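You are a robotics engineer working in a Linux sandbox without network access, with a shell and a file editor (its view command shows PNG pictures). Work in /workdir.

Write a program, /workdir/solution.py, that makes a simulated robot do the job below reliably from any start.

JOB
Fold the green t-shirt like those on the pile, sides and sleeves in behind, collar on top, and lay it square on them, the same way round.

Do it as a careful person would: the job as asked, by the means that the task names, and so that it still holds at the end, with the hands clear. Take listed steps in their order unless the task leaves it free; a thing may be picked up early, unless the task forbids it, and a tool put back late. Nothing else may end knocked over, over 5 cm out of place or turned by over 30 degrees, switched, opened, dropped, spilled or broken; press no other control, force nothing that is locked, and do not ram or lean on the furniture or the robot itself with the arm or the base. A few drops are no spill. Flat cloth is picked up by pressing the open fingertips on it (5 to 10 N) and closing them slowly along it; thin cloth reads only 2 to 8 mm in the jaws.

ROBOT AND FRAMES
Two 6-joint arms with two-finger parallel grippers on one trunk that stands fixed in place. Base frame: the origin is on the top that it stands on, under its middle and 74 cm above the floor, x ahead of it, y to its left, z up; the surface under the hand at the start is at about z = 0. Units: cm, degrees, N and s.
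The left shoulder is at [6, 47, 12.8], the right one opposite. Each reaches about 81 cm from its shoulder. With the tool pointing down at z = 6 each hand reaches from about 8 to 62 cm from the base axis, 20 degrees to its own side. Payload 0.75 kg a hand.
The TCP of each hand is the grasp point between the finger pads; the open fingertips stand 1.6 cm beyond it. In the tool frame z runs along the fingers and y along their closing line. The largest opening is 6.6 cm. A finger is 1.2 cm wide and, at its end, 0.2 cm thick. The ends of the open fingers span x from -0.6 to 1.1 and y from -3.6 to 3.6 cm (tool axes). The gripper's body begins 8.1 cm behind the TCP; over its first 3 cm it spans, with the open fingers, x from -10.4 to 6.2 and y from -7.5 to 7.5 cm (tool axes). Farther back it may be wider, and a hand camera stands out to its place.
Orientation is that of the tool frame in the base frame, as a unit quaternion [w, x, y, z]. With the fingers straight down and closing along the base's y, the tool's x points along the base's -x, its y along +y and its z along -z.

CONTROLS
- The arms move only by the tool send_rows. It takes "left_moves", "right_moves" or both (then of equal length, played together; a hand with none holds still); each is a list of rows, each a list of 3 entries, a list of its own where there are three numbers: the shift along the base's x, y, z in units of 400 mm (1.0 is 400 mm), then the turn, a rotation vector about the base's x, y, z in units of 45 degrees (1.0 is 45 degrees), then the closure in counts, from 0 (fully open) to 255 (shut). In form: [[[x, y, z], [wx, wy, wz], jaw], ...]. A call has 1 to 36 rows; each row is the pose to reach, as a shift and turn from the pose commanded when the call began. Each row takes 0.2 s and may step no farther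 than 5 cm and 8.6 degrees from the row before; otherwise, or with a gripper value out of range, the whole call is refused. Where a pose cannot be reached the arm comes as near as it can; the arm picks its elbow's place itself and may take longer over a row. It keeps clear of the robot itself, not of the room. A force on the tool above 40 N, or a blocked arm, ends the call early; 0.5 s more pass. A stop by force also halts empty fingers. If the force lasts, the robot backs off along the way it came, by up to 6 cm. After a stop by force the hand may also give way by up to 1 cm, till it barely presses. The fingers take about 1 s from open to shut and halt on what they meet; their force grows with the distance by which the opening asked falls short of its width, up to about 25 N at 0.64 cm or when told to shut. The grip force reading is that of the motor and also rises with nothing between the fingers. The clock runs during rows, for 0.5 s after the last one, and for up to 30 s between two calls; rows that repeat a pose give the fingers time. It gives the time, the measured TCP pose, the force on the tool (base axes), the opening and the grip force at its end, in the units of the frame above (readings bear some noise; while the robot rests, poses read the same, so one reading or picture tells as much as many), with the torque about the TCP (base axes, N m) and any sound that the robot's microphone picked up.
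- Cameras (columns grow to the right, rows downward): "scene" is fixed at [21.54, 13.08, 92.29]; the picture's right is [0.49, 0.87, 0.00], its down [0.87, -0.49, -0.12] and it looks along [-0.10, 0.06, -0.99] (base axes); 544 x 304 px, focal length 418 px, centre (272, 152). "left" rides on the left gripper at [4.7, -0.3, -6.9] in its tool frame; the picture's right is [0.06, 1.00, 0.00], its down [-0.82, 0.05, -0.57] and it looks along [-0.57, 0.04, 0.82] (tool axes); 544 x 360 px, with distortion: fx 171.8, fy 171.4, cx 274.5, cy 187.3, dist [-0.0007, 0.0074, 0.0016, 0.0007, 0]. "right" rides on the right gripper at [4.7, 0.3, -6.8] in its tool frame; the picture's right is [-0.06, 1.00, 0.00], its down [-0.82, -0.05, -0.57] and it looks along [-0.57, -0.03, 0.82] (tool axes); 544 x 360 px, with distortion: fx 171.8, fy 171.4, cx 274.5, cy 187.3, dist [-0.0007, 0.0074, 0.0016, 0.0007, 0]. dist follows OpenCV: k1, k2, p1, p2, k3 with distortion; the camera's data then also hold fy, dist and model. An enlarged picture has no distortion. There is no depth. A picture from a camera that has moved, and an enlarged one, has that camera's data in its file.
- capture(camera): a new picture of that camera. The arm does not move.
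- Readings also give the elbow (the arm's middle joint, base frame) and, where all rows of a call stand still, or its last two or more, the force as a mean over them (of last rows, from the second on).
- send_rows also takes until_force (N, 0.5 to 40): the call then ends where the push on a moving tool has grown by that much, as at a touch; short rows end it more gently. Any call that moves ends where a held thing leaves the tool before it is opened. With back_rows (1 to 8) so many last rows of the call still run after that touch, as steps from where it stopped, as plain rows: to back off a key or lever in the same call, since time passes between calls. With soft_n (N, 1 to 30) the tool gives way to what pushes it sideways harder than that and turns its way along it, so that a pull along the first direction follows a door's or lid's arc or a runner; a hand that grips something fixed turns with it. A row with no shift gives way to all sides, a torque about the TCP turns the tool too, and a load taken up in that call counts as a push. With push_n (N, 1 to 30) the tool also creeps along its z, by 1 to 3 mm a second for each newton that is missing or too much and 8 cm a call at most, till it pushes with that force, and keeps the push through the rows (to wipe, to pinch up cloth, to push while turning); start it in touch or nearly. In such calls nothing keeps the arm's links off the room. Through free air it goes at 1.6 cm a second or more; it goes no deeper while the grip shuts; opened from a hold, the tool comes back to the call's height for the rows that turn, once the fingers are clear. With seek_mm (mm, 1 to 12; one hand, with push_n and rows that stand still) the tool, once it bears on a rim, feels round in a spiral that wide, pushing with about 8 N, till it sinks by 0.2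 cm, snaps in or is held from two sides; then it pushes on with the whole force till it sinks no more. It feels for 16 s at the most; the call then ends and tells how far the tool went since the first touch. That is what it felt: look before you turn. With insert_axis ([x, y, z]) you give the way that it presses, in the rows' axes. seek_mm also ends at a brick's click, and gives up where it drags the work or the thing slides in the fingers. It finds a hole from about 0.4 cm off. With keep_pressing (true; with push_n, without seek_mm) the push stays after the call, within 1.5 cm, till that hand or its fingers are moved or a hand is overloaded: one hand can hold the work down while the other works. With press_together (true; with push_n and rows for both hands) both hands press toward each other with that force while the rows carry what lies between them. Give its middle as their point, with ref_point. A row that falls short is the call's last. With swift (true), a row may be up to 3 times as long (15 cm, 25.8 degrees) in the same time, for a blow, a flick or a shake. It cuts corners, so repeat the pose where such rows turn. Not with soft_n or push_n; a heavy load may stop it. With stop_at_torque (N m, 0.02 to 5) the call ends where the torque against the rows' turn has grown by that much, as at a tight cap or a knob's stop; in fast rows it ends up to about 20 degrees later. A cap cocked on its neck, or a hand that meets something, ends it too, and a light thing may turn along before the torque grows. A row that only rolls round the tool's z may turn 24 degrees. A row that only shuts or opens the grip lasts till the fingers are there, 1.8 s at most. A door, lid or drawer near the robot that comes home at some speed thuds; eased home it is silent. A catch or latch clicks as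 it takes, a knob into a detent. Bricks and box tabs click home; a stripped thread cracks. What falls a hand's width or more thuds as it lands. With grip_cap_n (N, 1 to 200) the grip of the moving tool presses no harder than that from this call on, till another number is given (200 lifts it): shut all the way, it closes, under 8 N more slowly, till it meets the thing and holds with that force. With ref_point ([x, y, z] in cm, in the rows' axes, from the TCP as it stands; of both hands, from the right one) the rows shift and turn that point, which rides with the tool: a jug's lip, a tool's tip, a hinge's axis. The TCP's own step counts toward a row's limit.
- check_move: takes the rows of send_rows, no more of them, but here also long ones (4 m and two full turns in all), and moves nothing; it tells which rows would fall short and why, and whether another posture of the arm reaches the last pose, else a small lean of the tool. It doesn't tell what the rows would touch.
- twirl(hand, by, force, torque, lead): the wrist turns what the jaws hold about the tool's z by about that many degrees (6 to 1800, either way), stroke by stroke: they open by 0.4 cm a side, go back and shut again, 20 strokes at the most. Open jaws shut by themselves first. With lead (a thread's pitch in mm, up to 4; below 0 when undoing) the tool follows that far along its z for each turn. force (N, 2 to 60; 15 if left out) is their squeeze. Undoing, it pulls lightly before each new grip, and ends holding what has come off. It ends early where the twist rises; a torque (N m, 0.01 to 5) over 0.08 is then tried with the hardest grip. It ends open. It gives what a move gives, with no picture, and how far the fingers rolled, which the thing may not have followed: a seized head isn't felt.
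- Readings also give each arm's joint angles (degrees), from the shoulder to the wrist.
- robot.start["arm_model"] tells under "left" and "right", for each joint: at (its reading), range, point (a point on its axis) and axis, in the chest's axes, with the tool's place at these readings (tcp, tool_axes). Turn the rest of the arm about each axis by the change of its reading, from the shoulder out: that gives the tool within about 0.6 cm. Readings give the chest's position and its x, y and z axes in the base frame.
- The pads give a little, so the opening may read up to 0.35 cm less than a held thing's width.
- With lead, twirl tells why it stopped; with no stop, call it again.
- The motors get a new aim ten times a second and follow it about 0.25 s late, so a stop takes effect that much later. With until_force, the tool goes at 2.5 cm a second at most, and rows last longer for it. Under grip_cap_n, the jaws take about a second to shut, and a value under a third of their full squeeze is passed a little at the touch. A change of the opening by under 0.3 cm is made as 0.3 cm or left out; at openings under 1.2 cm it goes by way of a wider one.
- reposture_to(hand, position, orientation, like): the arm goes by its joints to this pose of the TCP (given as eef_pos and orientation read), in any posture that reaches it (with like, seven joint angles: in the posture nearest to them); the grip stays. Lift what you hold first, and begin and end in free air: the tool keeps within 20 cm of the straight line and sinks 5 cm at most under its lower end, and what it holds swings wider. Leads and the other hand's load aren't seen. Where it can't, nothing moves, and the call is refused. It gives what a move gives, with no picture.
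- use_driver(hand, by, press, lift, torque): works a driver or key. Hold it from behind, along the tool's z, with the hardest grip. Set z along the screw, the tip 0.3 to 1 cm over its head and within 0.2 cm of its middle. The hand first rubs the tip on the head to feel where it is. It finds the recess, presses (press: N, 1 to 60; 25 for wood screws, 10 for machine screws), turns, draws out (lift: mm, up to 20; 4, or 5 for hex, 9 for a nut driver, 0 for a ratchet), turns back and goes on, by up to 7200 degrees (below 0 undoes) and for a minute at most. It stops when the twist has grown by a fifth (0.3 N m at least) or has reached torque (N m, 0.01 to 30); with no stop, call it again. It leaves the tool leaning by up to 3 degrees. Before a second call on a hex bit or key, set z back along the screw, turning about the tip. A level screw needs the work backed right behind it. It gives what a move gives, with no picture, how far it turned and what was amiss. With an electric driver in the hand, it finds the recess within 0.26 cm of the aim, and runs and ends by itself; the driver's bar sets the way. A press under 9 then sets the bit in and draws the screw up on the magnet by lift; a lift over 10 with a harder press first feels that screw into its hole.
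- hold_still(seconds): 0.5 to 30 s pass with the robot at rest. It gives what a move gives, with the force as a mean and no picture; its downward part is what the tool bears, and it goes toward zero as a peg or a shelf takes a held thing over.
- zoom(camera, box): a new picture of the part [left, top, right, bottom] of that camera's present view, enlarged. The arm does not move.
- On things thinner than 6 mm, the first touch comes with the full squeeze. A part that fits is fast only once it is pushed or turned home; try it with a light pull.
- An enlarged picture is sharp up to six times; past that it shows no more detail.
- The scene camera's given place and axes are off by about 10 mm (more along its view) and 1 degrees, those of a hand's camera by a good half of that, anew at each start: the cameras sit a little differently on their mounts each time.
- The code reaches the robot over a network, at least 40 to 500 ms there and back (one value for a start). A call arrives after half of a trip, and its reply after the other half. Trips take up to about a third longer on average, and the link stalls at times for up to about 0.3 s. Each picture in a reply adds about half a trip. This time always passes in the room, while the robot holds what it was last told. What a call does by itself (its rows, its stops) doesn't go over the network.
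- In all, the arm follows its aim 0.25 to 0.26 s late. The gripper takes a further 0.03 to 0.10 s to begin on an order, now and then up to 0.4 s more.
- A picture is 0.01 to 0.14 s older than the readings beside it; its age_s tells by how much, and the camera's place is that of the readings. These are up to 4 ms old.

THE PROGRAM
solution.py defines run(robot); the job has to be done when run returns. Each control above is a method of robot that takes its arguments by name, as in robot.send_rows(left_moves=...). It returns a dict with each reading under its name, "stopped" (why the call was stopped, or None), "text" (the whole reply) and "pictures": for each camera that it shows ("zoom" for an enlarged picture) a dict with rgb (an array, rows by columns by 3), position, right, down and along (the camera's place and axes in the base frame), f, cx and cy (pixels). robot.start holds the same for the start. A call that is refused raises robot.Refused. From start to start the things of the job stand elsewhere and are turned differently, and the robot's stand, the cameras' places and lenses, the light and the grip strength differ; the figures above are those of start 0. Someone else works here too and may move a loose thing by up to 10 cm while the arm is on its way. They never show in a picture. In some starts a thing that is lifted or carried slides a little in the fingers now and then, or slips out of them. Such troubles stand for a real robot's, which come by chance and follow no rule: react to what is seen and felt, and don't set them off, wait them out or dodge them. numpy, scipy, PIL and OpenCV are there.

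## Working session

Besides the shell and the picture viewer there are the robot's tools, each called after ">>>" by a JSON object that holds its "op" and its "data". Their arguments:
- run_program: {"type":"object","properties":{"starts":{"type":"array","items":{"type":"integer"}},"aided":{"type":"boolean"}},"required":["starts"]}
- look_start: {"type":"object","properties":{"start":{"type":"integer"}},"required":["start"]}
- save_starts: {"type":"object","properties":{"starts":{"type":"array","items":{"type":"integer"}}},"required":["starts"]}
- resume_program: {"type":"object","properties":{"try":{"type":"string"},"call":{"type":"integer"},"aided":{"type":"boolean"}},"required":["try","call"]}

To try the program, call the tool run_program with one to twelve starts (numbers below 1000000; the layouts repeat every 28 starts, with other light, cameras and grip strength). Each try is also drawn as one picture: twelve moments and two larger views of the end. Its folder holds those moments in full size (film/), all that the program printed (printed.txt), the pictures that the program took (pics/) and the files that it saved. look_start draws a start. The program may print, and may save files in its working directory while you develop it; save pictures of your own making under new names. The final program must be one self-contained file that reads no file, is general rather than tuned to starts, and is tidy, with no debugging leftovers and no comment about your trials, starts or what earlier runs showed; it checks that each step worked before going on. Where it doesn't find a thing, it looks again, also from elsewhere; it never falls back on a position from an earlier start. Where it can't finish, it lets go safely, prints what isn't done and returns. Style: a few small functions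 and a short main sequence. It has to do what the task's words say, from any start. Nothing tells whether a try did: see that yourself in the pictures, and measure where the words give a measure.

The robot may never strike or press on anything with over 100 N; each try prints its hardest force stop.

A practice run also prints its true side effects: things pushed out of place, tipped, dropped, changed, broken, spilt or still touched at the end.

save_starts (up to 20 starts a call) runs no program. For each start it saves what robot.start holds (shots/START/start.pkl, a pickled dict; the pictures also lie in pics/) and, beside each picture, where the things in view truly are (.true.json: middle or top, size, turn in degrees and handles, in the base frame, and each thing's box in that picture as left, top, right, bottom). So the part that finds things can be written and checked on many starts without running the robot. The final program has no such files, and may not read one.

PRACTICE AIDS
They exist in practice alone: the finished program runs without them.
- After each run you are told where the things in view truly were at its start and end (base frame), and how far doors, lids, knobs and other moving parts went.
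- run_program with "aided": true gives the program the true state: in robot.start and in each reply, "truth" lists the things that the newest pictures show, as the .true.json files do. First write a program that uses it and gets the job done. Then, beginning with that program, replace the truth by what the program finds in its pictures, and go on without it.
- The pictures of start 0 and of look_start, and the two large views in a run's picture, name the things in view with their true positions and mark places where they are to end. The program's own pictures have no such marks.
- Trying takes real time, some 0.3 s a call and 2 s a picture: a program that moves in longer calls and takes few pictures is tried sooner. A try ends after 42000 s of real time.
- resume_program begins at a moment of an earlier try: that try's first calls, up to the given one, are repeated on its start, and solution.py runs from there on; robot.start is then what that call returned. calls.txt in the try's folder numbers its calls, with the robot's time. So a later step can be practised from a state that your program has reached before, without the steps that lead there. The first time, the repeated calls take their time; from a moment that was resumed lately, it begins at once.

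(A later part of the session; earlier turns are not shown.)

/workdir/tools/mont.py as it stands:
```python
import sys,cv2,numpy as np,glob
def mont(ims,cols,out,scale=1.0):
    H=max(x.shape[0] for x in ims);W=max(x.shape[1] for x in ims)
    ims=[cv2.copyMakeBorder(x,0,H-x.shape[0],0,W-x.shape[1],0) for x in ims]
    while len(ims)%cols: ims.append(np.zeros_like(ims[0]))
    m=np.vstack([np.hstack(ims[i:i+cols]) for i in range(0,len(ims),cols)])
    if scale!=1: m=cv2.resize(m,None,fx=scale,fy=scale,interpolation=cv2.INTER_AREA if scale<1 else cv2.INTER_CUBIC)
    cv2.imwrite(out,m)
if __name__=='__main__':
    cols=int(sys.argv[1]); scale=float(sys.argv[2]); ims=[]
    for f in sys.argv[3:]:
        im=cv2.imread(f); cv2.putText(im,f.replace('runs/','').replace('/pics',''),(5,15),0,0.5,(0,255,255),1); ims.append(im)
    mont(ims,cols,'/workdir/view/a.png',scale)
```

```bash
cd /workdir && cat src/a_head.py src/d_motion.py
```

```text
"""Fold the heaped green t-shirt like those on the pile and lay it square on them.

The shirt is hung by a sleeve, spread front up between that sleeve and the opposite hem,
hung by one side and laid in an S so that both sides end up behind, and then taken by its
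middle and drawn onto the pile, which rolls the hem half under.
"""
import re
from collections import namedtuple

import cv2
import numpy as np
from scipy.ndimage import map_coordinates
from scipy.optimize import least_squares
from scipy.spatial.transform import Rotation

HANDS = ('left', 'right')
SHOULDER = {'left': np.array([6, 47, 12.8]), 'right': np.array([6, -47, 12.8])}
UPPER_ARM, FOREARM, HAND_LENGTH, TCP_TO_TIPS = 30.59, 30.0, 21.57, 1.6
DOWN = Rotation.from_matrix(np.diag([-1., 1, -1]))
FINGERTIP = np.array([0.72, 0.12, 0])       # corner of a shut fingertip that its camera sees
FULL_OPENING = 6.6
HAND_BALLS = np.array([[0, -2, -6.5, 2.2], [0, 2, -6.5, 2.2], [0, -5, -11, 2.8], [0, 5, -11, 2.8], [0, 0, -11, 3],
                       [-8, 0, -11.6, 3], [-4, 0, -12, 2.2], [4.7, 0, -8.8, 2], [0, 0, -16, 3.4]])
ARM_RADII = np.array([3.8, 3.2, 3.2, 3.2, 3.2, 3.5, 4.5])     # from the wrist to the elbow
WALL_X, WALL_Y, POST_RADIUS, SHOULDER_RADIUS, MARGIN = 56.5, -63, 1.5, 6, 2.2

CELL = 0.25                                 # top views of the table, in cm
ORIGIN = np.array([-18., -56.])
GRID = ORIGIN + CELL * np.dstack(np.mgrid[:320, :500])
PILE_TOP = 4.1

NARROW = 4.4                                # opening that gathers a small pleat
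HEM_FLAP, SHOULDER_FLAP = 7.5, 6.2          # where the side fold leaves the hem's corner and the neck
DIAGONAL, SIDE = 47.5, 43                   # spans of the hands, from the hem to the sleeve and to the shoulder
WIDTH = {'left': 22.4, 'right': 21.0}       # cloth between the side folds, at the shoulders and the hem
STRIP_BEARING, STRIP_X = 12, 10
FOLD_AT = 24                                # cloth above the cross fold
FOLD_BACK = 9.8                             # the fingertips end this far behind the pile's middle
CROSS_OPENING, INSET, FORCE, PEEL, BRUSH, FIRST_LINE, END_LEAN, TAUT = 4.4, 3, 6, 0, 1.5, 0, 30, 3
PARK = {'left': np.array([30, 52, 22, -50, 0, 0.]), 'right': np.array([40, -47, 18, 0, 0, 0.])}

Oblong = namedtuple("Oblong", "middle up length width sticks_out")


class Failed(Exception):
    """A step did not work."""


class Hidden(Failed):
    """A picture does not show what is wanted."""


# ---------------------------------------------------------------- geometry

def unit(v):
    return np.asarray(v, float) / np.linalg.norm(v)


def heading(angle):
    return np.array([np.cos(np.radians(angle)), np.sin(np.radians(angle))])


def bearing(v):
    return np.degrees(np.arctan2(v[1], v[0]))


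def wrap(angle, period=360):
    return (angle + period / 2) % period - period / 2


def left_of(v):
    return np.array([-v[1], v[0]])


def pose(xy, z, yaw, lean=0, towards=0):
    """The fingertips' x, y, z, the turn about the vertical, and the lean of the fingers towards x and y."""
    return np.r_[xy[:2], z, yaw, lean * heading(towards)]


def rotation(p):
    p = np.asarray(p, float)
    lean = np.stack([p[..., 5], -p[..., 4], 0 * p[..., 3]], -1)
    return (Rotation.from_rotvec(lean, degrees=True)
            * Rotation.from_rotvec(p[..., 3:4] * [0, 0, 1], degrees=True) * DOWN)


def read_pose(reply, hand, near_yaw=0):
    turn = Rotation.from_quat(np.roll(reply[hand + '_orientation'], -1))
    fingers = turn.apply([0, 0, 1])
    tips = reply[hand + '_eef_pos'] + TCP_TO_TIPS * fingers
    p = pose(tips, tips[2], 0, np.degrees(np.arccos(np.clip(-fingers[2], -1, 1))), bearing(fingers))
    p[3] = near_yaw + wrap(bearing((rotation(p).inv() * turn).apply([1, 0, 0])) * -1 - near_yaw)
    return p


def shifted(p, xy=(0, 0), z=0):
    return p + np.r_[xy, z, 0, 0, 0]


def arm_shape(hand, p):
    """Balls (x, y, z, radius) that cover a hand and its forearm, and how far the joints are past their limits."""
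    turn = rotation(p).as_matrix()
    wrist = p[:3] - SHOULDER[hand] - HAND_LENGTH * turn[:, 2]
    span = np.linalg.norm(wrist)
    corner = (UPPER_ARM ** 2 + span ** 2 - FOREARM ** 2) / (2 * UPPER_ARM * span)
    rise = np.arcsin(wrist[2] / span) + np.arccos(min(corner, 1))
    elbow = UPPER_ARM * np.r_[np.cos(rise) * unit(wrist[:2]), np.sin(rise)]
    bend = np.degrees(np.arccos(np.clip(unit(wrist - elbow) @ turn[:, 2], -1, 1)))
    centres = np.vstack([p[:3] + HAND_BALLS[:, :3] @ turn.T, SHOULDER[hand] + np.linspace(wrist, elbow, len(ARM_RADII))])
    return (np.column_stack([centres, np.r_[HAND_BALLS[:, 3], ARM_RADII]]),
            [span - 59, (bend - 121) / 4, (13 - np.degrees(rise)) / 4])


def strain(poses):
    """By how many cm these poses are out of reach or too near the table, walls, robot or each other."""
    faults, arms = [], []
    for hand, p in poses.items():
        balls, limits = arm_shape(hand, p)
        x, y, z, radius = balls.T
        from_shoulder = np.linalg.norm(np.clip(balls[:, :3] - SHOULDER[hand], [-99, -99, 0], 99), axis=1)
        faults += [limits, x + radius - WALL_X, WALL_Y + radius - y, np.clip(1.4 * p[2], p[2], 7.5) + radius - z,
                   POST_RADIUS + MARGIN + radius - np.hypot(x, y), SHOULDER_RADIUS + MARGIN + radius - from_shoulder]
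        arms.append(balls)
    if len(arms) == 2:
        one, other = arms[0][:, None], arms[1]
        faults.append((one[..., 3] + other[:, 3] + MARGIN - np.linalg.norm((one - other)[..., :3], axis=2)).ravel())
    return np.maximum(np.concatenate(faults), 0)


def cleared(wanted, others=(), change=None):
    """The wanted poses, turned and leant just enough to be free of strain, and that change of their angles."""
    def changed(angles):
        return {h: wanted[h] + np.r_[0, 0, 0, a] for h, a in zip(wanted, angles.reshape(-1, 3))}

    give = np.tile([18, 30, 30], len(wanted))
    change = least_squares(lambda angles: np.r_[angles / give, 4 * strain(dict(others, **changed(angles)))],
                           0 * give if change is None else change, method='lm', xtol=1e-3, ftol=1e-3).x
    return changed(change), change


# ---------------------------------------------------------------- moving

def rows_needed(start, goal, step, turn):
    shift = np.linalg.norm((goal - start)[:, :3], axis=1)
    angle = np.maximum(np.degrees((rotation(goal) * rotation(start).inv()).magnitude()), abs(goal - start)[:, 3])
    return max(1, int(np.ceil(max(shift.max() / step, angle.max() / turn))))


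def tcp(p):
    return p[:3] - rotation(p).apply([0, 0, TCP_TO_TIPS])


class Arms:
    """Both arms. A leg of a move is a dict with a pose for each moving hand, and maybe step or rows."""

    def __init__(self, robot):
        self.robot, self.reading = robot, robot.start
        self.aim = {hand: read_pose(robot.start, hand) for hand in HANDS}
        self.closure = dict.fromkeys(HANDS, 0)
        self.mount = dict.fromkeys(HANDS)
        self.holding, self.scene_offsets = set(), []

    def at(self, hand):
        return read_pose(self.reading, hand, self.aim[hand][3])

    def opening(self, hand):
        return self.reading[hand + '_gripper_width']

    def plan(self, legs, swift=False):
        hands, pace = [h for h in HANDS if any(h in leg for leg in legs)], 3 if swift else 1
        track = [np.array([self.aim[h] for h in hands])]
        goal, change = track[0], None
        for leg in legs:
            start, goal = goal, np.array([leg.get(h, p) for h, p in zip(hands, goal)])
            count = max(leg.get('rows', 1), rows_needed(start, goal, leg.get('step', 4.6 * pace), 7.8 * pace))
            for row in np.linspace(start, goal, count + 1)[1:]:
                row, change = cleared(dict(zip(hands, row)), self.aim, change)
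                row = np.array(list(row.values()))
                track += list(np.linspace(track[-1], row, rows_needed(track[-1], row, 4.7 * pace, 8.4 * pace) + 1)[1:])
        return [dict(zip(hands, row)) for row in track[1:]]

    def moves(self, rows):
        return {h + '_moves': [[((tcp(row[h]) - tcp(self.aim[h])) / 40).tolist(),
                                ((rotation(row[h]) * rotation(self.aim[h]).inv()).as_rotvec(degrees=True) / 45).tolist(),
                                self.closure[h]] for row in rows] for h in rows[0]}

    def can(self, *legs):
        """Whether the arms reach these legs and keep clear of the robot."""
        rows = self.plan(legs, swift=True)
        return 'fall short' not in self.robot.check_move(**self.moves(rows[-36:]))['text']

    def move(self, *legs, trust=0.6, swift=False):
        """Plays the legs. The soft arms trail; trust is the share of that which later moves make up for."""
        rows = self.plan(legs, swift)
        for _ in range(8 + len(rows) // 36):
            self.reading = self.robot.send_rows(**self.moves(rows[:36]), swift=swift)
            short = re.search(r'as far as the arm can: row (\d+)', self.reading['text'])
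            done = int(short[1]) if short else 36
            self.aim.update(rows[:done][-1])
            share = 1 if short or self.reading['stopped'] else trust * (done >= len(rows))
            self.aim.update({h: self.aim[h] + share * (self.at(h) - self.aim[h]) for h in rows[0]})
            lost = {h for h in self.holding if self.opening(h) < 0.05}
            self.holding -= lost
            if lost or self.reading['stopped']:
                raise Failed('the cloth slipped from the fingers' if lost else self.reading['stopped'])
            if done >= len(rows):
                return
            rows = self.plan(rows[done:], swift)
        raise Failed('the arms do not get there')

    def set_jaws(self, hands, opening, now=True):
        """Opens or shuts the fingers, at once or during the next move."""
        self.holding -= set(hands)
        self.closure.update(dict.fromkeys(hands, round(255 * (1 - opening / FULL_OPENING))))
        if now:
            self.reading = self.robot.send_rows(**self.moves([{h: self.aim[h] for h in hands}]))

    def press_and_shut(self, hands, force):
        """Presses the fingertips straight down and shuts them."""
        moves = self.moves([{h: self.aim[h] for h in hands}] * 8)
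        for rows in moves.values():
            rows[-1][2] = 255
        self.reading = self.robot.send_rows(**moves, push_n=force, insert_axis=[0, 0, -1])
        self.closure.update(dict.fromkeys(hands, 255))
        self.aim.update({h: self.at(h) for h in hands})

    def picture(self, camera):
        picture = dict(self.robot.capture(camera=camera)['pictures'][camera])
        picture.update(colour_masks(picture['rgb']))
        if camera in HANDS:
            at, opening = self.at(camera), self.opening(camera)
            if self.mount[camera] is None and opening > 4:
                self.mount[camera] = mount_error(picture, at, opening)
            if self.mount[camera] is not None:
                picture['position'] = picture['position'] + rotation(at).apply(self.mount[camera])
            picture['tips'] = at[:3] + rotation(at).apply(fingertips(opening))
        return picture


def park(arms, *hands):
    """Takes open hands up and out of the scene camera's way."""
    arms.set_jaws(hands, FULL_OPENING, now=False)
    up = {h: shifted(arms.aim[h], (max(0, 20 - arms.aim[h][0]) / 2, 0), max(0, 18 - arms.aim[h][2])) for h in hands}
    arms.move(up, {h: PARK[h] for h in hands})


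def overlook(hand, spot):
    """A pose from which the hand's camera sees a spot from high up."""
    x, side = np.clip(spot[0] - 4, 4, 36), np.sign(SHOULDER[hand][1])
    nearest = abs(SHOULDER[hand][1]) - np.sqrt(36 ** 2 - (x - SHOULDER[hand][0]) ** 2)
    return pose((x, side * max(side * spot[1], nearest, 15)), 38.5, 0)


def survey(arms, find, hand, spot, thing='shirt', z=0.5):
    """A view and what is found in it: the scene camera's or, where that is blocked, a hand's."""
    view = View(arms.picture('scene'), thing, z, arms.scene_offsets)
    for aside in (0, -7, 7):
        try:
            return view, find(view)
        except Hidden:
            seen = GRID[view.patch]
            spot = seen.mean(0) if len(seen) * CELL ** 2 > 150 else spot
        arms.set_jaws([hand], FULL_OPENING, now=False)
        arms.move({hand: shifted(arms.aim[hand], z=max(0, 18 - arms.aim[hand][2]))},
                  {hand: overlook(hand, np.add(spot, (aside, 0)))})
        view = View(arms.picture(hand), thing, z)
    return view, find(view)


def level_grips(xy, yaw, lean):
    """Poses with both fingertips on the table at xy, those nearest to the wanted yaw and lean first."""
    options = [(turn, tilt) for turn in range(-60, 61, 10) for tilt in range(-36, 49, 4)]
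    for turn, tilt in sorted(options, key=lambda o: 1.2 * abs(o[0]) + abs(o[1] - lean)):
        p = pose(xy, 0, yaw + turn, tilt, yaw + turn)
        lowest_edge = rotation(p).apply([0.25 + 0.85 * np.clip(tilt / 6, -1, 1), 0, 0])
        yield shifted(p, -lowest_edge[:2], -lowest_edge[2])


def choose_grips(arms, grips):
    """For each hand the best grip that it can come down to, next to the hand before it."""
    chosen = {}
    for hand, grip in grips.items():
        for p in level_grips(*grip):
            heights = [{h: shifted(q, z=z) for h, q in {**chosen, hand: p}.items()} for z in (2, -1)]
            if all(strain(poses).max() < 0.3 for poses in heights) and arms.can(*heights):
                chosen[hand] = p
                break
        else:
            raise Failed(f'the {hand} hand cannot get there')
    return chosen


def line_up(arms, view, places, choose):
    """Hovers over places in a view and returns the poses that meet them; choose gives poses for places as read."""
    offsets = {h: view.expected_offset(h, xy) for h, xy in places.items()}
    for height, search in ((7, 7 if view.offsets else 11), (3, 3)):
        poses = choose({h: xy - offsets[h] for h, xy in places.items()})
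        far = any(np.linalg.norm((arms.aim[h] - p)[:2]) > 12 for h, p in poses.items())
        arms.move(*[{h: shifted(p, z=z) for h, p in poses.items()} for z in [height + 8] * far + [height]])
        for hand in places:
            offset, agreement = register(view, arms.picture(hand), offsets[hand], search)
            poses[hand], offsets[hand] = shifted(poses[hand], offsets[hand] - offset), offset
            say('REG', hand, height, offset.round(1), round(agreement, 2)) #DBG
    view.offsets += [(h, xy, offsets[h]) for h, xy in places.items()]
    return poses


def pinch(arms, view, grips, opening, thickness, force=6, above=1.0):
    """Picks the cloth up at places in a view; grips gives each hand's place, yaw and lean."""
    arms.set_jaws(grips, opening, now=False)
    poses = line_up(arms, view, {h: grip[0] for h, grip in grips.items()},
                    lambda places: choose_grips(arms, {h: (xy, *grips[h][1:]) for h, xy in places.items()}))
    arms.move({'step': 1, **{h: shifted(p, z=above) for h, p in poses.items()}})
    arms.press_and_shut(grips, force)
    say('GRASP', {h: (p.round(1).tolist(), (arms.at(h) - p)[:3].round(1).tolist(), arms.opening(h)) for h, p in poses.items()}) #DBG
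    if min(map(arms.opening, grips)) < thickness:
        return None
    arms.holding |= set(grips)
    return poses


def release(arms, hands, opening=FULL_OPENING):
    """Opens the fingers and draws them up out of the cloth."""
    arms.set_jaws(hands, opening)
    arms.move({h: shifted(arms.aim[h], -4 * rotation(arms.aim[h]).apply([0, 0, 1])[:2], 8) for h in hands})
```

```bash
cd /workdir && cat src/e_steps.py; cat src/y_variants.py; cat src/z_dbg.py
```

```text
# ---------------------------------------------------------------- the steps

def both(x, z, y, span, lean=0, **options):
    """A leg that holds the cloth between the hands, which lean away from their shoulders."""
    leg = dict(options)
    for hand, side in zip(HANDS, (1, -1)):
        xy = np.array([x, y + side * span / 2])
        leg[hand] = pose(xy, z, -90 * side, lean, bearing(xy - SHOULDER[hand][:2]))
    return leg


def take_sleeve(arms):
    """The left hand takes the sleeve that sticks out of the heap."""
    for _ in range(4):
        view, (tip, out) = survey(arms, find_tip, 'left', (16, 14), z=1.5)
        if pinch(arms, view, {'left': (tip - 2.5 * out, bearing(-out), 0)}, FULL_OPENING, 0.15):
            return
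        release(arms, ['left'])
        park(arms, 'left')
    raise Failed('the sleeve could not be picked up')


def lay_in_line(arms, attempt):
    """Hangs the shirt from the left hand and draws it out along the table, each attempt from another side."""
    (x, y), twist = (((35, -7), 0), ((17, 0), 20), ((35, -7), 30), ((15, 6), -20), ((46, 0), 0))[(attempt + FIRST_LINE) % 5]
    if attempt:
        arms.move({'left': pose((36, 30), 42, -90), 'right': PARK['right']}, {'left': pose((30, 14), 62, -90)})
        arms.move(*[{'left': pose((30, 14 + 12 * (k % 2)), 62 - 10 * (k % 2), -90)} for k in range(1, 7)], swift=True)
    else:
        arms.move({'left': shifted(arms.aim['left'], (4, 0), 16)}, {'left': pose((24, 10), 39, -40)})
    arms.move({'left': pose((x, y), 61, twist - 60)}, {'rows': 3},
              *[{'left': pose(p, p[2], yaw)} for *p, yaw in
                ((19 + x / 2, 10 + y / 2, 51, twist - 70), (38, 27, 38.5, twist - 80),
                 (38, 47, 20.5, twist / 2 - 90), (38, 59, 3.4, -90))])


def take_hem(arms):
    """The right hand takes the hem near the corner that hangs lowest from the held sleeve."""
    for attempt in range(5):
        lay_in_line(arms, attempt)
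        for _ in range(2):
            try:
                view, (corner, along) = survey(arms, lambda v: find_hem(v, arms.at('left')[:2]), 'right', (34, 10))
            except Failed as trouble:
                print(trouble)
                break
            spot = corner + HEM_FLAP * along - 1.7 * left_of(along)
            if pinch(arms, view, {'right': (spot, bearing(along) - 90, 0)}, NARROW, 0.2):
                return
            release(arms, ['right'])
            park(arms, 'right')
    raise Failed('the hem could not be picked up')


def spread(arms):
    """Hangs the shirt between sleeve and hem, draws it flat and lets go of the sleeve."""
    arms.move(both(40, 16.5, 26, DIAGONAL - 2), both(51.5, 35, 14, DIAGONAL - 1, 35), {'rows': 2},
              both(42, 25.5, 13, DIAGONAL - 0.5, 10), both(30, 14.5, 10, DIAGONAL),
              {'left': pose((14, 32), 2.4, -90), 'right': pose((14, 32 - DIAGONAL), 8, 90)})
    release(arms, ['left'])
    arms.move({'left': pose((24, 40), 20, -90)}, {'left': PARK['left']})


def take_shoulder(arms):
    for _ in range(3):
        view, (neck, along) = survey(arms, find_shoulder, 'left', (34, 15))
        spot = neck + SHOULDER_FLAP * along - 1.5 * left_of(along)
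        if pinch(arms, view, {'left': (spot, wrap(bearing(along) + 45) - 135, 0)}, NARROW, 0.2):
            return
        release(arms, ['left'])
        park(arms, 'left')
    raise Failed('the shoulder could not be picked up')


def fold_sides(arms, pile_cells):
    """Hangs the shirt by one fold line and lays it down in an S beside the pile, so that both sides lie behind."""
    up = heading(STRIP_BEARING)
    across = left_of(up)
    clear = (pile_cells @ across).max() + 3
    corner = np.array([STRIP_X, max(-2, (clear - STRIP_X * across[0]) / across[1])])

    def leg(aside, height, share=0, back=0, span=SIDE, lean=0, **options):
        """Both hands so far aside of the fold line and so high, plus a share of the width for each."""
        for hand, end in zip(HANDS, (1, -1)):
            xy = corner + (SIDE / 2 + end * span / 2 - back) * up + (aside + share * WIDTH[hand]) * across
            options[hand] = pose(xy, height + max(share, 0) * WIDTH[hand], STRIP_BEARING - 90 * (1 + end),
                                 lean * (hand == 'right'), STRIP_BEARING + 90)
        return options

    arms.move(leg(6, 23, span=SIDE - 4), leg(1, 43, span=SIDE - 1), leg(-10, 43, back=3), {'rows': 3}, trust=0)
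    snap(arms, 'scene', 'sidehang') #DBG
    arms.move(leg(-9, 35.5, back=3), leg(10, 28.5), leg(-4, 1.9, 1, step=3), leg(0, 0.6, 1, step=3),
              leg(0, 2.5, 0.5, lean=END_LEAN, step=3), leg(0, 2.9, 0.15, lean=END_LEAN, step=3),
              leg(0, 1.4, lean=END_LEAN, step=2), trust=0)
    release(arms, HANDS, NARROW)
    park(arms, *HANDS)


def drop_poses(places, pile):
    """Poses with the fingertips just over the pile, the left hand reaching round the robot's post."""
    turn = bearing(pile.up)
    return cleared({'left': pose(places['left'], PILE_TOP + 1, turn - 105, 40, bearing(places['left'] - (14, 2))),
                    'right': pose(places['right'], PILE_TOP + 1, turn + 75)})[0]


def carry(arms, grips, drops, strip, pile):
    """Lifts the pinched middle of the strip till both halves hang, and lays them on the pile from its collar edge."""
    hang = FOLD_AT - CROSS_OPENING / 2

    def over_pile(ahead, height, **options):
        return dict(options, **{h: shifted(p, ahead * pile.up, height - 1) for h, p in drops.items()})

    arms.move(*[{'step': 3.5, **{h: shifted(p, share * PEEL * strip.up, z) for h, p in grips.items()}}
                for share, z in ((0.4, 12), (1, hang), (1, hang + PILE_TOP + 2))], {'rows': 2})
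    snap(arms, 'scene', 'hang') #DBG
    arms.move(over_pile(hang + 6, hang + 2, step=3.5), over_pile(hang + 6, hang - BRUSH, step=2), {'rows': 2})
    snap(arms, 'scene', 'carry') #DBG
    arms.move(over_pile(hang - BRUSH - TAUT, hang - BRUSH, step=2.5), over_pile(12 - TAUT, 12, step=2.5))
    snap(arms, 'scene', 'half') #DBG
    arms.move(over_pile(1.5, 4, step=2.5), over_pile(0, 1, step=2))
    arms.move(drops)


def lay_on_pile(arms):
    strip_view, strip = survey(arms, find_folded, 'left', (30, 12), z=1)
    say('STRIP', strip) #DBG
    pile_view, pile = survey(arms, find_pile, 'right', (16, -22), 'pile', PILE_TOP - 0.6)
    say('PILE', pile) #DBG
    half = strip.width / 2 - INSET
    fold = strip.middle + (strip.length / 2 - FOLD_AT) * strip.up
    end = pile.middle - FOLD_BACK * pile.up
    sides = dict(zip(HANDS, (1, -1)))
    arms.set_jaws(HANDS, CROSS_OPENING, now=False)
    arms.move({'left': pose((26, -2), 20, -100), 'right': pose((28, -32), 20, 70)})
    drops = line_up(arms, pile_view, {h: end + s * half * left_of(pile.up) for h, s in sides.items()},
                    lambda places: drop_poses(places, pile))
    say('DROPS', {h: p.round().tolist() for h, p in drops.items()}, strain(drops).max().round(2)) #DBG
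    arms.move({h: shifted(p, (8, 0), 12) for h, p in drops.items()})
    grips = pinch(arms, strip_view, {h: (fold + s * half * left_of(strip.up), bearing(strip.up) - 90 * s, 28 + 4 * (INSET > 4))
                                     for h, s in sides.items()}, CROSS_OPENING, 0.1, FORCE, above=1.5)
    if not grips:
        raise Failed('the strip could not be picked up')
    snap(arms, 'scene', 'pinched') #DBG
    carry(arms, grips, drops, strip, pile)
    snap(arms, 'scene', 'placed') #DBG
    release(arms, HANDS, 3)
    arms.move({h: shifted(arms.aim[h], (14, 0), 7) for h in HANDS},
              {'left': pose((30, 14), 26, -60), 'right': pose((36, -38), 24, 40)})
    park(arms, *HANDS)


def run(robot):
    arms = Arms(robot)
    try:
        park(arms, *HANDS)
        for hand in HANDS:
            arms.picture(hand)
        view, pile = survey(arms, find_pile, 'right', (16, -22), 'pile', PILE_TOP - 0.6)
        park(arms, 'right')
        take_sleeve(arms)
        take_hem(arms)
        spread(arms)
        take_shoulder(arms)
        fold_sides(arms, GRID[view.patch] - view.expected_offset('right', pile.middle))
        lay_on_pile(arms)
        snap(arms, 'scene', 'end') #DBG
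    except Failed as trouble:
        say('FAILED', trouble); snap(arms, 'scene', 'failed') #DBG
        print('Not done:', trouble)

ALONG = dict(CROSS={'left': (-15, 30), 'right': (45, 30)}, INSET=2.8)
ACROSS = dict(CROSS={'left': (90, -18), 'right': (90, 30)}, INSET=2.2)
VARIANTS = {
    1: dict(ALONG, CARRY_HEIGHT=11, SIDE=42),
    2: dict(ALONG, CARRY_HEIGHT=22, FORCE=12),
    3: dict(ACROSS, CARRY_HEIGHT=11),
    4: dict(ACROSS, CARRY_HEIGHT=22, SIDE=42, INSET=1.2),
    5: dict(ALONG, CARRY_HEIGHT=15, SHOVE=2, LINE_TWIST=20),
    6: dict(ACROSS, CARRY_HEIGHT=15, INSET=1.2, FORCE=12, LINE_TWIST=20),
    7: dict(ALONG, CARRY_HEIGHT=15, CROSS_OPENING=6.6, INSET=3.3),
    9: dict(ACROSS, CARRY_HEIGHT=15, SIDE=42, CROSS_OPENING=6.6, INSET=2.3),
    12: dict(ALONG, CARRY_HEIGHT=22, INSET=2.0, SHOVE=2),
    25: dict(ACROSS, CARRY_HEIGHT=11, INSET=1.2),
    23: dict(ALONG, CARRY_HEIGHT=11, SIDE=44, FORCE=12, INSET=2.0, LINE_TWIST=20),
    22: dict(ACROSS, CARRY_HEIGHT=22, SIDE=44, FORCE=12, LINE_TWIST=20),
}

# ---------------------------------------------------------------- development only
import os, pickle, time
def say(*a):
    with open('log.txt', 'a') as f: print(*a, file=f)
def snap(arms, camera, name):
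    arms.robot.label = name; arms.robot.capture(camera=camera)
class Logged:
    def __init__(s, robot):
        s.r, s.start, s.Refused, s.n, s.t0, s.label, s.arms = robot, robot.start, robot.Refused, 0, time.time(), None, None
        s.reading = {k: v for k, v in robot.start.items() if k != 'pictures'}
    def note(s, what, o, t):
        s.n += 1; msg = f"#{s.n} {what} t={o.get('time')} real={time.time()-t:.0f}/{time.time()-s.t0:.0f}"
        if 'rows' in what:
            s.reading = {k: v for k, v in o.items() if k != 'pictures'}
            for h in s.last:
                at = read_pose(o, h, s.last[h][3])
                msg += f" | {h[0]} {s.last[h].round(1).tolist()} err={(at-s.last[h]).round(1).tolist()} F={o[h+'_wrist_force']} w={o[h+'_gripper_width']}"
        for l in o['text'].split('\n'):
            if any(k in l for k in ('out of reach', 'stopped', 'sound', 'heard', 'left the', 'slip', 'short', 'leant')): msg += '\n    !! ' + l
        g = [x for x in o.get('truth') or [] if 'green' in x['name']]
        if g and 'rows' in what: g = g[0]; msg += f"\n      own={g.get('own_corners')} neck={g.get('neck')}"
        say(msg); return o
    def send_rows(s, **k):
        t = time.time(); n = len(k.get('left_moves') or k['right_moves']); return s.note(f'{stage()} rows={n}', s.r.send_rows(**k), t)
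    def check_move(s, **k):
        t = time.time(); return s.note('check', s.r.check_move(**k), t)
    def capture(s, camera):
        t = time.time(); o = s.note('cap ' + camera, s.r.capture(camera=camera), t)
        name = s.label or stage(); s.label = None
        pickle.dump(dict(pic=o['pictures'][camera], truth=o.get('truth'), reading=s.reading, n=s.n), open(f'{s.n:03d}_{name}_{camera}.pkl', 'wb'))
        return o
    def __getattr__(s, k): return getattr(s.r, k)
def stage():
    import sys
    f = sys._getframe(); names = []
    while f: names.append(f.f_code.co_name); f = f.f_back
    names = [n for n in names if n not in ('stage', 'send_rows', 'capture', 'move', 'picture', 'run', '_run', '<module>', 'set_jaws') and n in globals()]
    return '.'.join(names[::-1][-2:]).replace('_', '') or 'run'
_moves = Arms.moves
def _logged_moves(self, rows):
    self.robot.last = rows[-1]; return _moves(self, rows)
Arms.moves = _logged_moves
def start_id(robot):
    for i in range(30):
        s = pickle.load(open(f'/workdir/shots/{i}/start.pkl', 'rb'))
        if np.allclose(s['pictures']['scene']['position'], robot.start['pictures']['scene']['position'], atol=0.05): return i
_run = run
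def run(robot):
    sid = int(os.getcwd().split('start')[-1]) if 'start' in os.getcwd() else start_id(robot)
    v = VARIANTS.get(sid, {}); globals().update(v); say('START', sid, v)
    try: _run(Logged(robot))
    except Exception:
        import traceback; say(traceback.format_exc()); raise
```

```bash
cd /workdir && cat src/b_vision.py src/c_find.py
```

```text
# ---------------------------------------------------------------- pictures

def colour_masks(rgb):
    """The shirt, the pile, the print's red roof and the dark robot, with the table taken as white."""
    colours = cv2.GaussianBlur(rgb, (3, 3), 0).astype(np.float32) + 6
    palest = colours.min(2)
    white = np.median(colours[palest >= np.percentile(palest[::4, ::4], 92)], 0)
    r, g, b = cv2.split(colours / white)
    shirt, pile = (g > 1.17 * r) & (g > 1.05 * b), (r > 1.5 * b) & (r > g)
    light = np.maximum(r, g)
    return dict(shirt=shirt, pile=pile, roof=(r > 1.7 * g) & (r > 1.7 * b), light=light,
                dark=(light < 0.4) & ~shirt & ~pile)


def project(picture, points):
    d = points - picture['position']
    depth = np.maximum(d @ picture['along'], 1e-3)
    return (picture['cx'] + picture['f'] * (d @ picture['right']) / depth,
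            picture['cy'] + picture.get('fy', picture['f']) * (d @ picture['down']) / depth)


def rays(picture, u, v):
    return (np.outer((u - picture['cx']) / picture['f'], picture['right']) + picture['along']
            + np.outer((v - picture['cy']) / picture.get('fy', picture['f']), picture['down']))


def fingertips(opening):
    return np.array([FINGERTIP * [1, s, 1] + [0, s * opening / 2, 0] for s in (-1, 1)])


def mount_error(picture, at, opening):
    """How far a hand's camera sits from its given place (tool axes), by where the fingertips show."""
    turn, tips = rotation(at), fingertips(opening)
    u, v = project(picture, at[:3] + turn.apply(tips))
    top, found = int(v.mean()) - 30, []
    grey, cloth = picture['light'], picture['shirt']
    for side, left in ((1, int(u.mean()) - 110), (-1, int(u.mean()) + 5)):
        box = np.s_[top:top + 85, left:left + 105]
        low, high = np.percentile(grey[box], [5, 85])
        dark = (grey[box] < low + 0.4 * (high - low)) & ~cloth[box]
        count, labels = cv2.connectedComponents(
            cv2.morphologyEx(dark.astype(np.uint8), cv2.MORPH_OPEN, np.ones((3, 3))))
        if count < 2:
            return None
        rows, columns = np.nonzero(labels == np.bincount(labels[-12:].ravel(), minlength=count)[1:].argmax() + 1)
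        outermost = side * columns - 1.2 * rows
        corner = outermost > outermost.max() - 1
        found.append([columns[corner].mean() + left, rows[corner].mean() + top])
    sight = turn.inv().apply(rays(picture, *np.transpose(found)))
    across = np.eye(3) - np.einsum('ni,nj->nij', sight, sight) / (sight ** 2).sum(1)[:, None, None]
    error = (np.linalg.solve(across.sum(0), np.einsum('nij,nj->i', across, tips))
             - turn.inv().apply(picture['position'] - at[:3]))
    return error if np.linalg.norm(error) < 2.4 else None


def hidden_by_robot(picture):
    """Pixels that show the dark robot, or lie where the camera's own fingers are."""
    width = 21 if 'tips' in picture else 5
    hidden = cv2.morphologyEx(picture['dark'].astype(np.uint8), cv2.MORPH_OPEN, np.ones((width, width)))
    if 'tips' in picture:
        u, v = project(picture, picture['tips'])
        rows, columns = np.indices(hidden.shape)
        below, aside = rows - v.mean(), abs(columns - u.mean()) - abs(u[1] - u[0]) / 2
        hidden |= (below > 0.1 * aside - 5) & (aside > 0.25 * below - 4)
    return cv2.dilate(hidden, np.ones((5, 5))) > 0


def sample(layer, points):
    return map_coordinates(layer.astype(float), ((points - ORIGIN) / CELL).T, order=1, mode='nearest')


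def clearance(mask):
    """The distance of each cell from the nearest one outside the mask."""
    return cv2.distanceTransform(mask.astype(np.uint8), cv2.DIST_L2, 5) * CELL


def largest_patch(mask, convex=False):
    """The largest patch of a mask, with its holes filled."""
    contours, _ = cv2.findContours(mask.astype(np.uint8), cv2.RETR_EXTERNAL, cv2.CHAIN_APPROX_NONE)
    largest = [cv2.convexHull(c) if convex else c for c in sorted(contours, key=cv2.contourArea)[-1:]]
    return cv2.drawContours(np.zeros(mask.shape, np.uint8), largest, -1, 1, -1) > 0


class View:
    """A top view of the shirt or the pile, with the parts that the camera could not see."""

    def __init__(self, picture, thing='shirt', z=0.5, offsets=None):
        self.picture, self.thing, self.z = picture, thing, z
        self.pixels = project(picture, np.dstack([GRID, np.full(GRID.shape[:2], z)]))
        self.hidden = self.layer(hidden_by_robot(picture), outside=1)
        self.coloured = self.layer(picture[thing])
        self.patch = largest_patch(self.coloured | self.layer(picture['roof']) & (clearance(~self.coloured) < 3),
                                   convex=thing == 'pile')
        self.offsets = [] if offsets is None else offsets

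    def layer(self, mask, outside=0):
        u, v = (np.clip(c, -9, 1e4).astype(np.float32) for c in self.pixels)
        return cv2.remap(mask.astype(np.float32), u, v, cv2.INTER_LINEAR, borderValue=outside) > 0.5

    def outline(self):
        """Evenly spaced points round the cloth, anticlockwise."""
        if self.patch.sum() * CELL ** 2 < 60:
            raise Hidden(f'the {self.thing} is not in view')
        contours, _ = cv2.findContours(self.patch.astype(np.uint8), cv2.RETR_EXTERNAL, cv2.CHAIN_APPROX_NONE)
        points = ORIGIN + CELL * contours[0][:, 0, ::-1]
        points = sum(np.roll(points, k, 0) for k in range(-2, 3)) / 5
        way = np.r_[0, np.cumsum(np.linalg.norm(np.diff(points, axis=0), axis=1))]
        return np.column_stack([np.interp(np.arange(0, way[-1], CELL), way, c) for c in points.T])

    def require(self, points, share=0.9):
        """Fails unless most of these points lie clear of everything hidden."""
        if np.mean(sample(clearance(~self.hidden), points) > 0.8) < share:
            raise Hidden(f'the {self.thing} is partly hidden')

    def expected_offset(self, hand, xy):
        """What to take from a place in this view to get the hand's reading there."""
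        weights = [(1 if h == hand else 0.3) / (np.sum((at - xy) ** 2) + 100) for h, at, _ in self.offsets]
        return np.average([o for _, _, o in self.offsets], 0, weights) if weights else np.zeros(2)


def rough_offset(view, close, centre, expected, search):
    """The shift, up to search cm from the expected one, that lays a close view best on a wider one."""
    reach, half = int(search / CELL), int(14 / CELL)
    unsure = view.hidden | (clearance(view.coloured | ~view.patch) < 2) & (clearance(view.patch) > 1)
    wide = np.where(unsure, 0, np.where(view.patch, 1, -1))
    near = np.where(close.hidden, 0, np.where(close.coloured, 1, -1)) * np.exp(-((GRID - centre) ** 2).sum(2) / 98)

    def cut(layer, middle, size):
        i, j = np.round((middle - ORIGIN) / CELL).astype(int) + 2 * size
        return np.pad(layer, 2 * size)[i - size:i + size, j - size:j + size].astype(np.float32)

    near = cut(near, centre, half)
    score = cv2.matchTemplate(cut(wide, centre + expected, half + reach), near, cv2.TM_CCORR) / max(abs(near).sum(), 1)
    shifts = CELL * (np.dstack(np.indices(score.shape)) - reach)
    best = np.unravel_index(np.argmax(score - 0.25 * (shifts ** 2).sum(2) / search ** 2), score.shape)
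    return expected + shifts[best]


def register(view, picture, expected, search):
    """The place of a hand's fingertips in a view less their read place, and the share of edges that agree."""
    pivot = picture['tips'].mean(0)
    close = View(picture, view.thing, view.z)
    start = np.r_[rough_offset(view, close, pivot[:2], expected, search), 0, 0, 0, 0]
    cloth = cv2.medianBlur(picture[view.thing].astype(np.uint8), 5)
    v, u = np.nonzero((cv2.morphologyEx(cloth, cv2.MORPH_GRADIENT, np.ones((3, 3))) > 0) & ~hidden_by_robot(picture))
    sight = rays(picture, u[::5], v[::5])
    distance = cv2.GaussianBlur(clearance(~view.patch) - clearance(view.patch) + CELL * (view.patch - 0.5), (0, 0), 1)

    def spots(error):
        turn = Rotation.from_rotvec(error[3:], degrees=True)
        camera, turned = pivot + error[:3] + turn.apply(picture['position'] - pivot), turn.apply(sight)
        return camera[:2] + turned[:, :2] * (view.z - camera[2]) / np.minimum(turned[:, 2:], -1e-3)

    def misfit(error):
        off = sample(distance, spots(error)) / (0.35 + 0.005 * spread ** 2)
        return np.r_[0.5 * off / np.sqrt(1 + off ** 2), (error - start) / [1, 1, 0.4, 2.5, 2.5, 1.5]]

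    spread = np.linalg.norm(spots(start) - start[:2] - pivot[:2], axis=1)
    used = (spread < 20) & (sample(clearance(~view.hidden), spots(start)) > 1) & (sample(distance, spots(start)) > -2.5)
    if used.sum() < 20:
        return start[:2], 0.0
    sight, spread = sight[used], spread[used]
    fit = least_squares(misfit, start, x_scale=[1, 1, 1, 4, 4, 4], max_nfev=20)
    register.last = fit.x, spots(fit.x), start[:2] #DBG
    return fit.x[:2], np.mean(abs(fit.fun[:-6]) < 0.42)


# ---------------------------------------------------------------- places on the cloth

def stretch(outline, index, first, last):
    """The part of an outline from first to last cm beyond one of its points."""
    steps = np.arange(round(first / CELL), round(last / CELL), 1 if last > first else -1)
    return outline[(index + steps) % len(outline)]


def fit_line(points):
    """The middle and direction of a row of points, and how far they stray from straight."""
    middle = points.mean(0)
    direction = np.linalg.svd(points - middle, full_matrices=False)[2][0]
    direction *= np.sign(direction @ (points[-1] - points[0]))
    return middle, direction, abs((points - middle) @ left_of(direction)).max()


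def find_tip(view, towards=180):
    """The point of the heap that sticks out farthest on one side, and the way it points."""
    outline, middle = view.outline(), GRID[view.patch].mean(0)
    view.require(outline, 0.7)
    out = outline - middle
    index = np.argmax(np.linalg.norm(out, axis=1) * (abs(wrap(bearing(out.T) - towards)) < 50))
    view.require(stretch(outline, index, -4, 4))
    return outline[index], unit(out[index])


def find_hem(view, sleeve):
    """The hem's corner, farthest from the held sleeve, and the hem's direction from there."""
    outline = view.outline()
    length = np.linalg.norm(outline - sleeve, axis=1)
    index = np.argmax(length)
    view.require(stretch(outline, index, -10, 10))
    middle, along, crooked = fit_line(stretch(outline, index, -1, -8))
    side_middle, side, _ = fit_line(stretch(outline, index, 1, 5))
    angle = wrap(bearing(along) - bearing(side))
    find_hem.last = length[index], angle, crooked, bearing(along) #DBG
    if length[index] < 47 or not 68 < angle < min(118, 100 + 4 * (length[index] - 47)) or crooked > 0.5:
        raise Failed('the hem does not lie flat')
    return middle + along * ((side_middle - middle) @ left_of(side)) / (along @ left_of(side)), along


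def find_print(view):
    """The middle of the printed house and the direction of its roof, which points to the collar."""
    depth = clearance(view.patch)
    roof = largest_patch((depth > 1.2) & view.layer(view.picture['roof']))
    near = clearance(~roof) < 6.5
    wall = largest_patch((depth > 0.5) & near & ~view.coloured & ~roof)
    if roof.sum() * CELL ** 2 < 3 or wall.sum() * CELL ** 2 < 10:
        view.require(view.outline(), 0.97)
        raise Failed(f'the print on the {view.thing} does not show')
    return GRID[roof | wall].mean(0), unit(GRID[roof].mean(0) - GRID[wall].mean(0))


def find_shoulder(view):
    """Where the collar meets the shoulder seam on the wearer's left, and the seam's direction."""
    outline = view.outline()
    house, up = find_print(view)
    guess = house + 15.5 * up - 5.8 * left_of(up)
    span = int(2 / CELL)
    before, after = outline - np.roll(outline, span, 0), np.roll(outline, -span, 0) - outline
    score = wrap(bearing(after.T) - bearing(before.T)) - np.sum((outline - guess) ** 2, 1)
    index = np.argmax(score)
    view.require(stretch(outline, index, -10, 10))
    middle, along, crooked = fit_line(stretch(outline, index, -1.5, -9.5))
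    neck = fit_line(stretch(outline, index, 1, 10))[1]
    find_shoulder.last = score[index], wrap(bearing(along) - bearing(up)), crooked, wrap(bearing(neck) - bearing(up)),np.linalg.norm(outline[index]-guess) #DBG
    if score[index] < 20 or crooked > 0.8 or abs(wrap(bearing(neck) - bearing(up) - 90)) > 30:
        raise Failed('the shoulder does not lie flat')
    return middle + along * ((outline[index] - middle) @ along), along


def find_oblong(view, up):
    """The middle, lengthwise direction, length and width of a folded garment, and how well it fills them."""
    outline = view.outline()
    cells = GRID[view.patch]
    for _ in range(3):
        along, across = outline @ up, outline @ left_of(up)
        ends, sides = np.percentile(cells @ up, [0.3, 99.7]), np.percentile(cells @ left_of(up), [0.3, 99.7])
        mid_length, mid_width = abs(along - ends.mean()) < 0.4 * np.ptp(ends), abs(across - sides.mean()) < 0.4 * np.ptp(sides)
        edges = [mid_length & (across < sides.mean()), mid_length & (across > sides.mean())]
        slope = np.mean([np.polyfit(along[edge], across[edge], 1)[0] for edge in edges])
        up = unit(up + slope * left_of(up))
    along, across = outline @ up, outline @ left_of(up)
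    sides = [np.median(across[edge]) for edge in edges]
    ends = [np.percentile(along[mid_width & (along < along.mean())], 30),
            np.percentile(along[mid_width & (along > along.mean())], 85)]
    middle = np.mean(ends) * up + np.mean(sides) * left_of(up)
    beyond = np.maximum(abs((outline - middle) @ up) - np.ptp(ends) / 2, abs((outline - middle) @ left_of(up)) - np.ptp(sides) / 2)
    return Oblong(middle, up, np.ptp(ends), np.ptp(sides), beyond.max())


def find_folded(view):
    view.require(view.outline())
    return find_oblong(view, find_print(view)[1])


def find_pile(view):
    """The pile; a dark edge may be its shadow, so that only matters where its shape is odd."""
    pile = find_oblong(view, find_print(view)[1])
    filled = view.patch.sum() * CELL ** 2 / (pile.length * pile.width)
    if filled < 0.93 or abs(pile.width / pile.length - 0.875) > 0.04:
        view.require(view.outline())
    return pile
```

```bash
cd /workdir && cat dev/dry.py; cat tools/key.sh tools/tr.py tools/crop.py tools/show.py; ls runs | sed 's/_start.*//' | sort | uniq -c; nproc; free -g
```

```text
"""Dry run of the dev build against a kinematic stand-in."""
import sys,os,pickle,glob,json; sys.path.insert(0,'/workdir/dev')
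import lib, numpy as np
from mock import Mock
os.makedirs('/tmp/dry',exist_ok=True); os.chdir('/tmp/dry'); os.system('rm -f *')
G={'__name__':'sol'}; exec(open('/tmp/dev_build.py').read(),G)
def arr(p): return {k:(np.array(v,float) if k in('position','right','down','along') else v) for k,v in p.items()}
class M(Mock):
    def __init__(s,i,rec):
        super().__init__(i); s.rec=rec; s.w={h:6.6 for h in lib.HANDS}; s.i=i
    def reply(s,**k):
        o=super().reply(**k); o['stopped']=None
        for h in lib.HANDS: o[h+'_gripper_width']=s.w[h]
        return o
    def send_rows(s,**k):
        for h in lib.HANDS:
            if k.get(h+'_moves'): s.w[h]=max(0.7,6.6*(1-k[h+'_moves'][-1][2]/255))
        json.dumps(k); return super().send_rows(**k)
    def check_move(s,**k): json.dumps(k); return s.reply()
    def capture(s,camera):
        s.t+=.4; f=sys._getframe(); names=[]; thing=None
        while f: names.append(f.f_code.co_name); thing=thing or f.f_locals.get('thing'); f=f.f_back
        p=s.start['pictures'][camera]
        for fn,nm in(('take_hem','line'),('take_shoulder','diag'),('lay_on_pile','strip')):
            if camera=='scene' and fn in names and thing=='shirt': p=pickle.load(open(glob.glob(f'/workdir/runs/{s.rec}/*_{nm}_scene.pkl')[0],'rb'))['pic']
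        return s.reply(pictures={camera:arr(p)})
G['mount_error']=lambda *a:np.zeros(3)
G['register']=lambda view,picture,expected,search:(np.zeros(2),1.0)
for i in map(int,sys.argv[1].split(',')):
    m=M(i,'009_start2'); G['run'](m); print(i,'sim time',round(m.t))
#!/bin/bash
# key.sh run starts...
r=$1; shift
for s in "$@"; do echo "== $s"; grep -E '^(START|GRASP|STRIP|PILE|DROPS|FAILED|RESULT|NOTE)|!! (stopped|the .* leant|.*out of reach)' /workdir/runs/${r}_start$s/log.txt | sed -E 's/np.float64//g; s/array//g; s/([0-9]\.[0-9][0-9])[0-9]+/\1/g; s/ +/ /g' | cut -c1-200; done
"""tr.py run starts: truth in the snapshots"""
import sys,pickle,glob,numpy as np
for s in sys.argv[2:]:
    for f in sorted(glob.glob(f'/workdir/runs/{sys.argv[1]}_start{s}/*_scene.pkl')):
        if not any(k in f for k in ('pinched','carry','placed','end','failed')): continue
        d=pickle.load(open(f,'rb')); o=[]
        for t in d['truth'] or []:
            if 'folded' in t['name']: o.append((t['name'][7:10],t.get('centre'),t.get('yaw')))
        r=d['reading']
        print(s,f.split('/')[-1][:-10],o,r['left_eef_pos'],r['right_eef_pos'],r['left_gripper_width'],r['right_gripper_width'])
"""crop.py out cols half files...: enlarged crops of scene pkl pictures around the yellow/green middle of truth or a given point"""
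import sys,pickle,cv2,numpy as np,os; sys.path.insert(0,'/workdir/tools')
from mont import mont
ims=[]; half=int(sys.argv[3])
for f in sys.argv[4:]:
    d=pickle.load(open(f,'rb')); p=d['pic']; rgb=p['rgb'].astype(int)
    g=(rgb[...,1]>rgb[...,0]+18)&(rgb[...,1]>rgb[...,2]+8)
    ys,xs=np.nonzero(g); cx,cy=(np.median(xs),np.median(ys)) if len(xs) else (272,152)
    S=int(os.environ.get('S',400))
    M=np.array([[S/2/half,0,S/2-cx*S/2/half],[0,S/2/half,S/2-cy*S/2/half]])
    im=cv2.warpAffine(np.ascontiguousarray(p['rgb'][...,::-1]),M,(S,S),flags=cv2.INTER_CUBIC)
    im=np.clip(im*1.3,0,255).astype(np.uint8)
    cv2.putText(im,f.split('runs/')[-1][:-4].replace('_start','/'),(4,14),0,.45,(0,0,255),1); ims.append(im)
mont(ims,int(sys.argv[2]),sys.argv[1])
"""show.py out cols scale files...: raw pictures of pkl files"""
import sys,pickle,cv2,numpy as np; sys.path.insert(0,'/workdir/tools')
from mont import mont
ims=[]
for f in sys.argv[4:]:
    im=cv2.resize(np.ascontiguousarray(pickle.load(open(f,'rb'))['pic']['rgb'][...,::-1]),None,fx=float(sys.argv[3]),fy=float(sys.argv[3]),interpolation=cv2.INTER_CUBIC)
    im=np.pad(im,((0,int(360*float(sys.argv[3]))-im.shape[0]+1),(0,0),(0,0)))[:int(360*float(sys.argv[3]))]
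    cv2.putText(im,f.split('runs/')[-1][:-4].replace('_start','/'),(4,14),0,.45,(0,0,255),1); ims.append(im)
mont(ims,int(sys.argv[2]),sys.argv[1])
      1 002
      1 004
      6 005
     12 006
      3 007
     12 008
     12 009
     12 010
     12 011
     12 012
2
               total        used        free      shared  buff/cache   available
Mem:               3           0           3           0           0           3
Swap:              0           0           0
```

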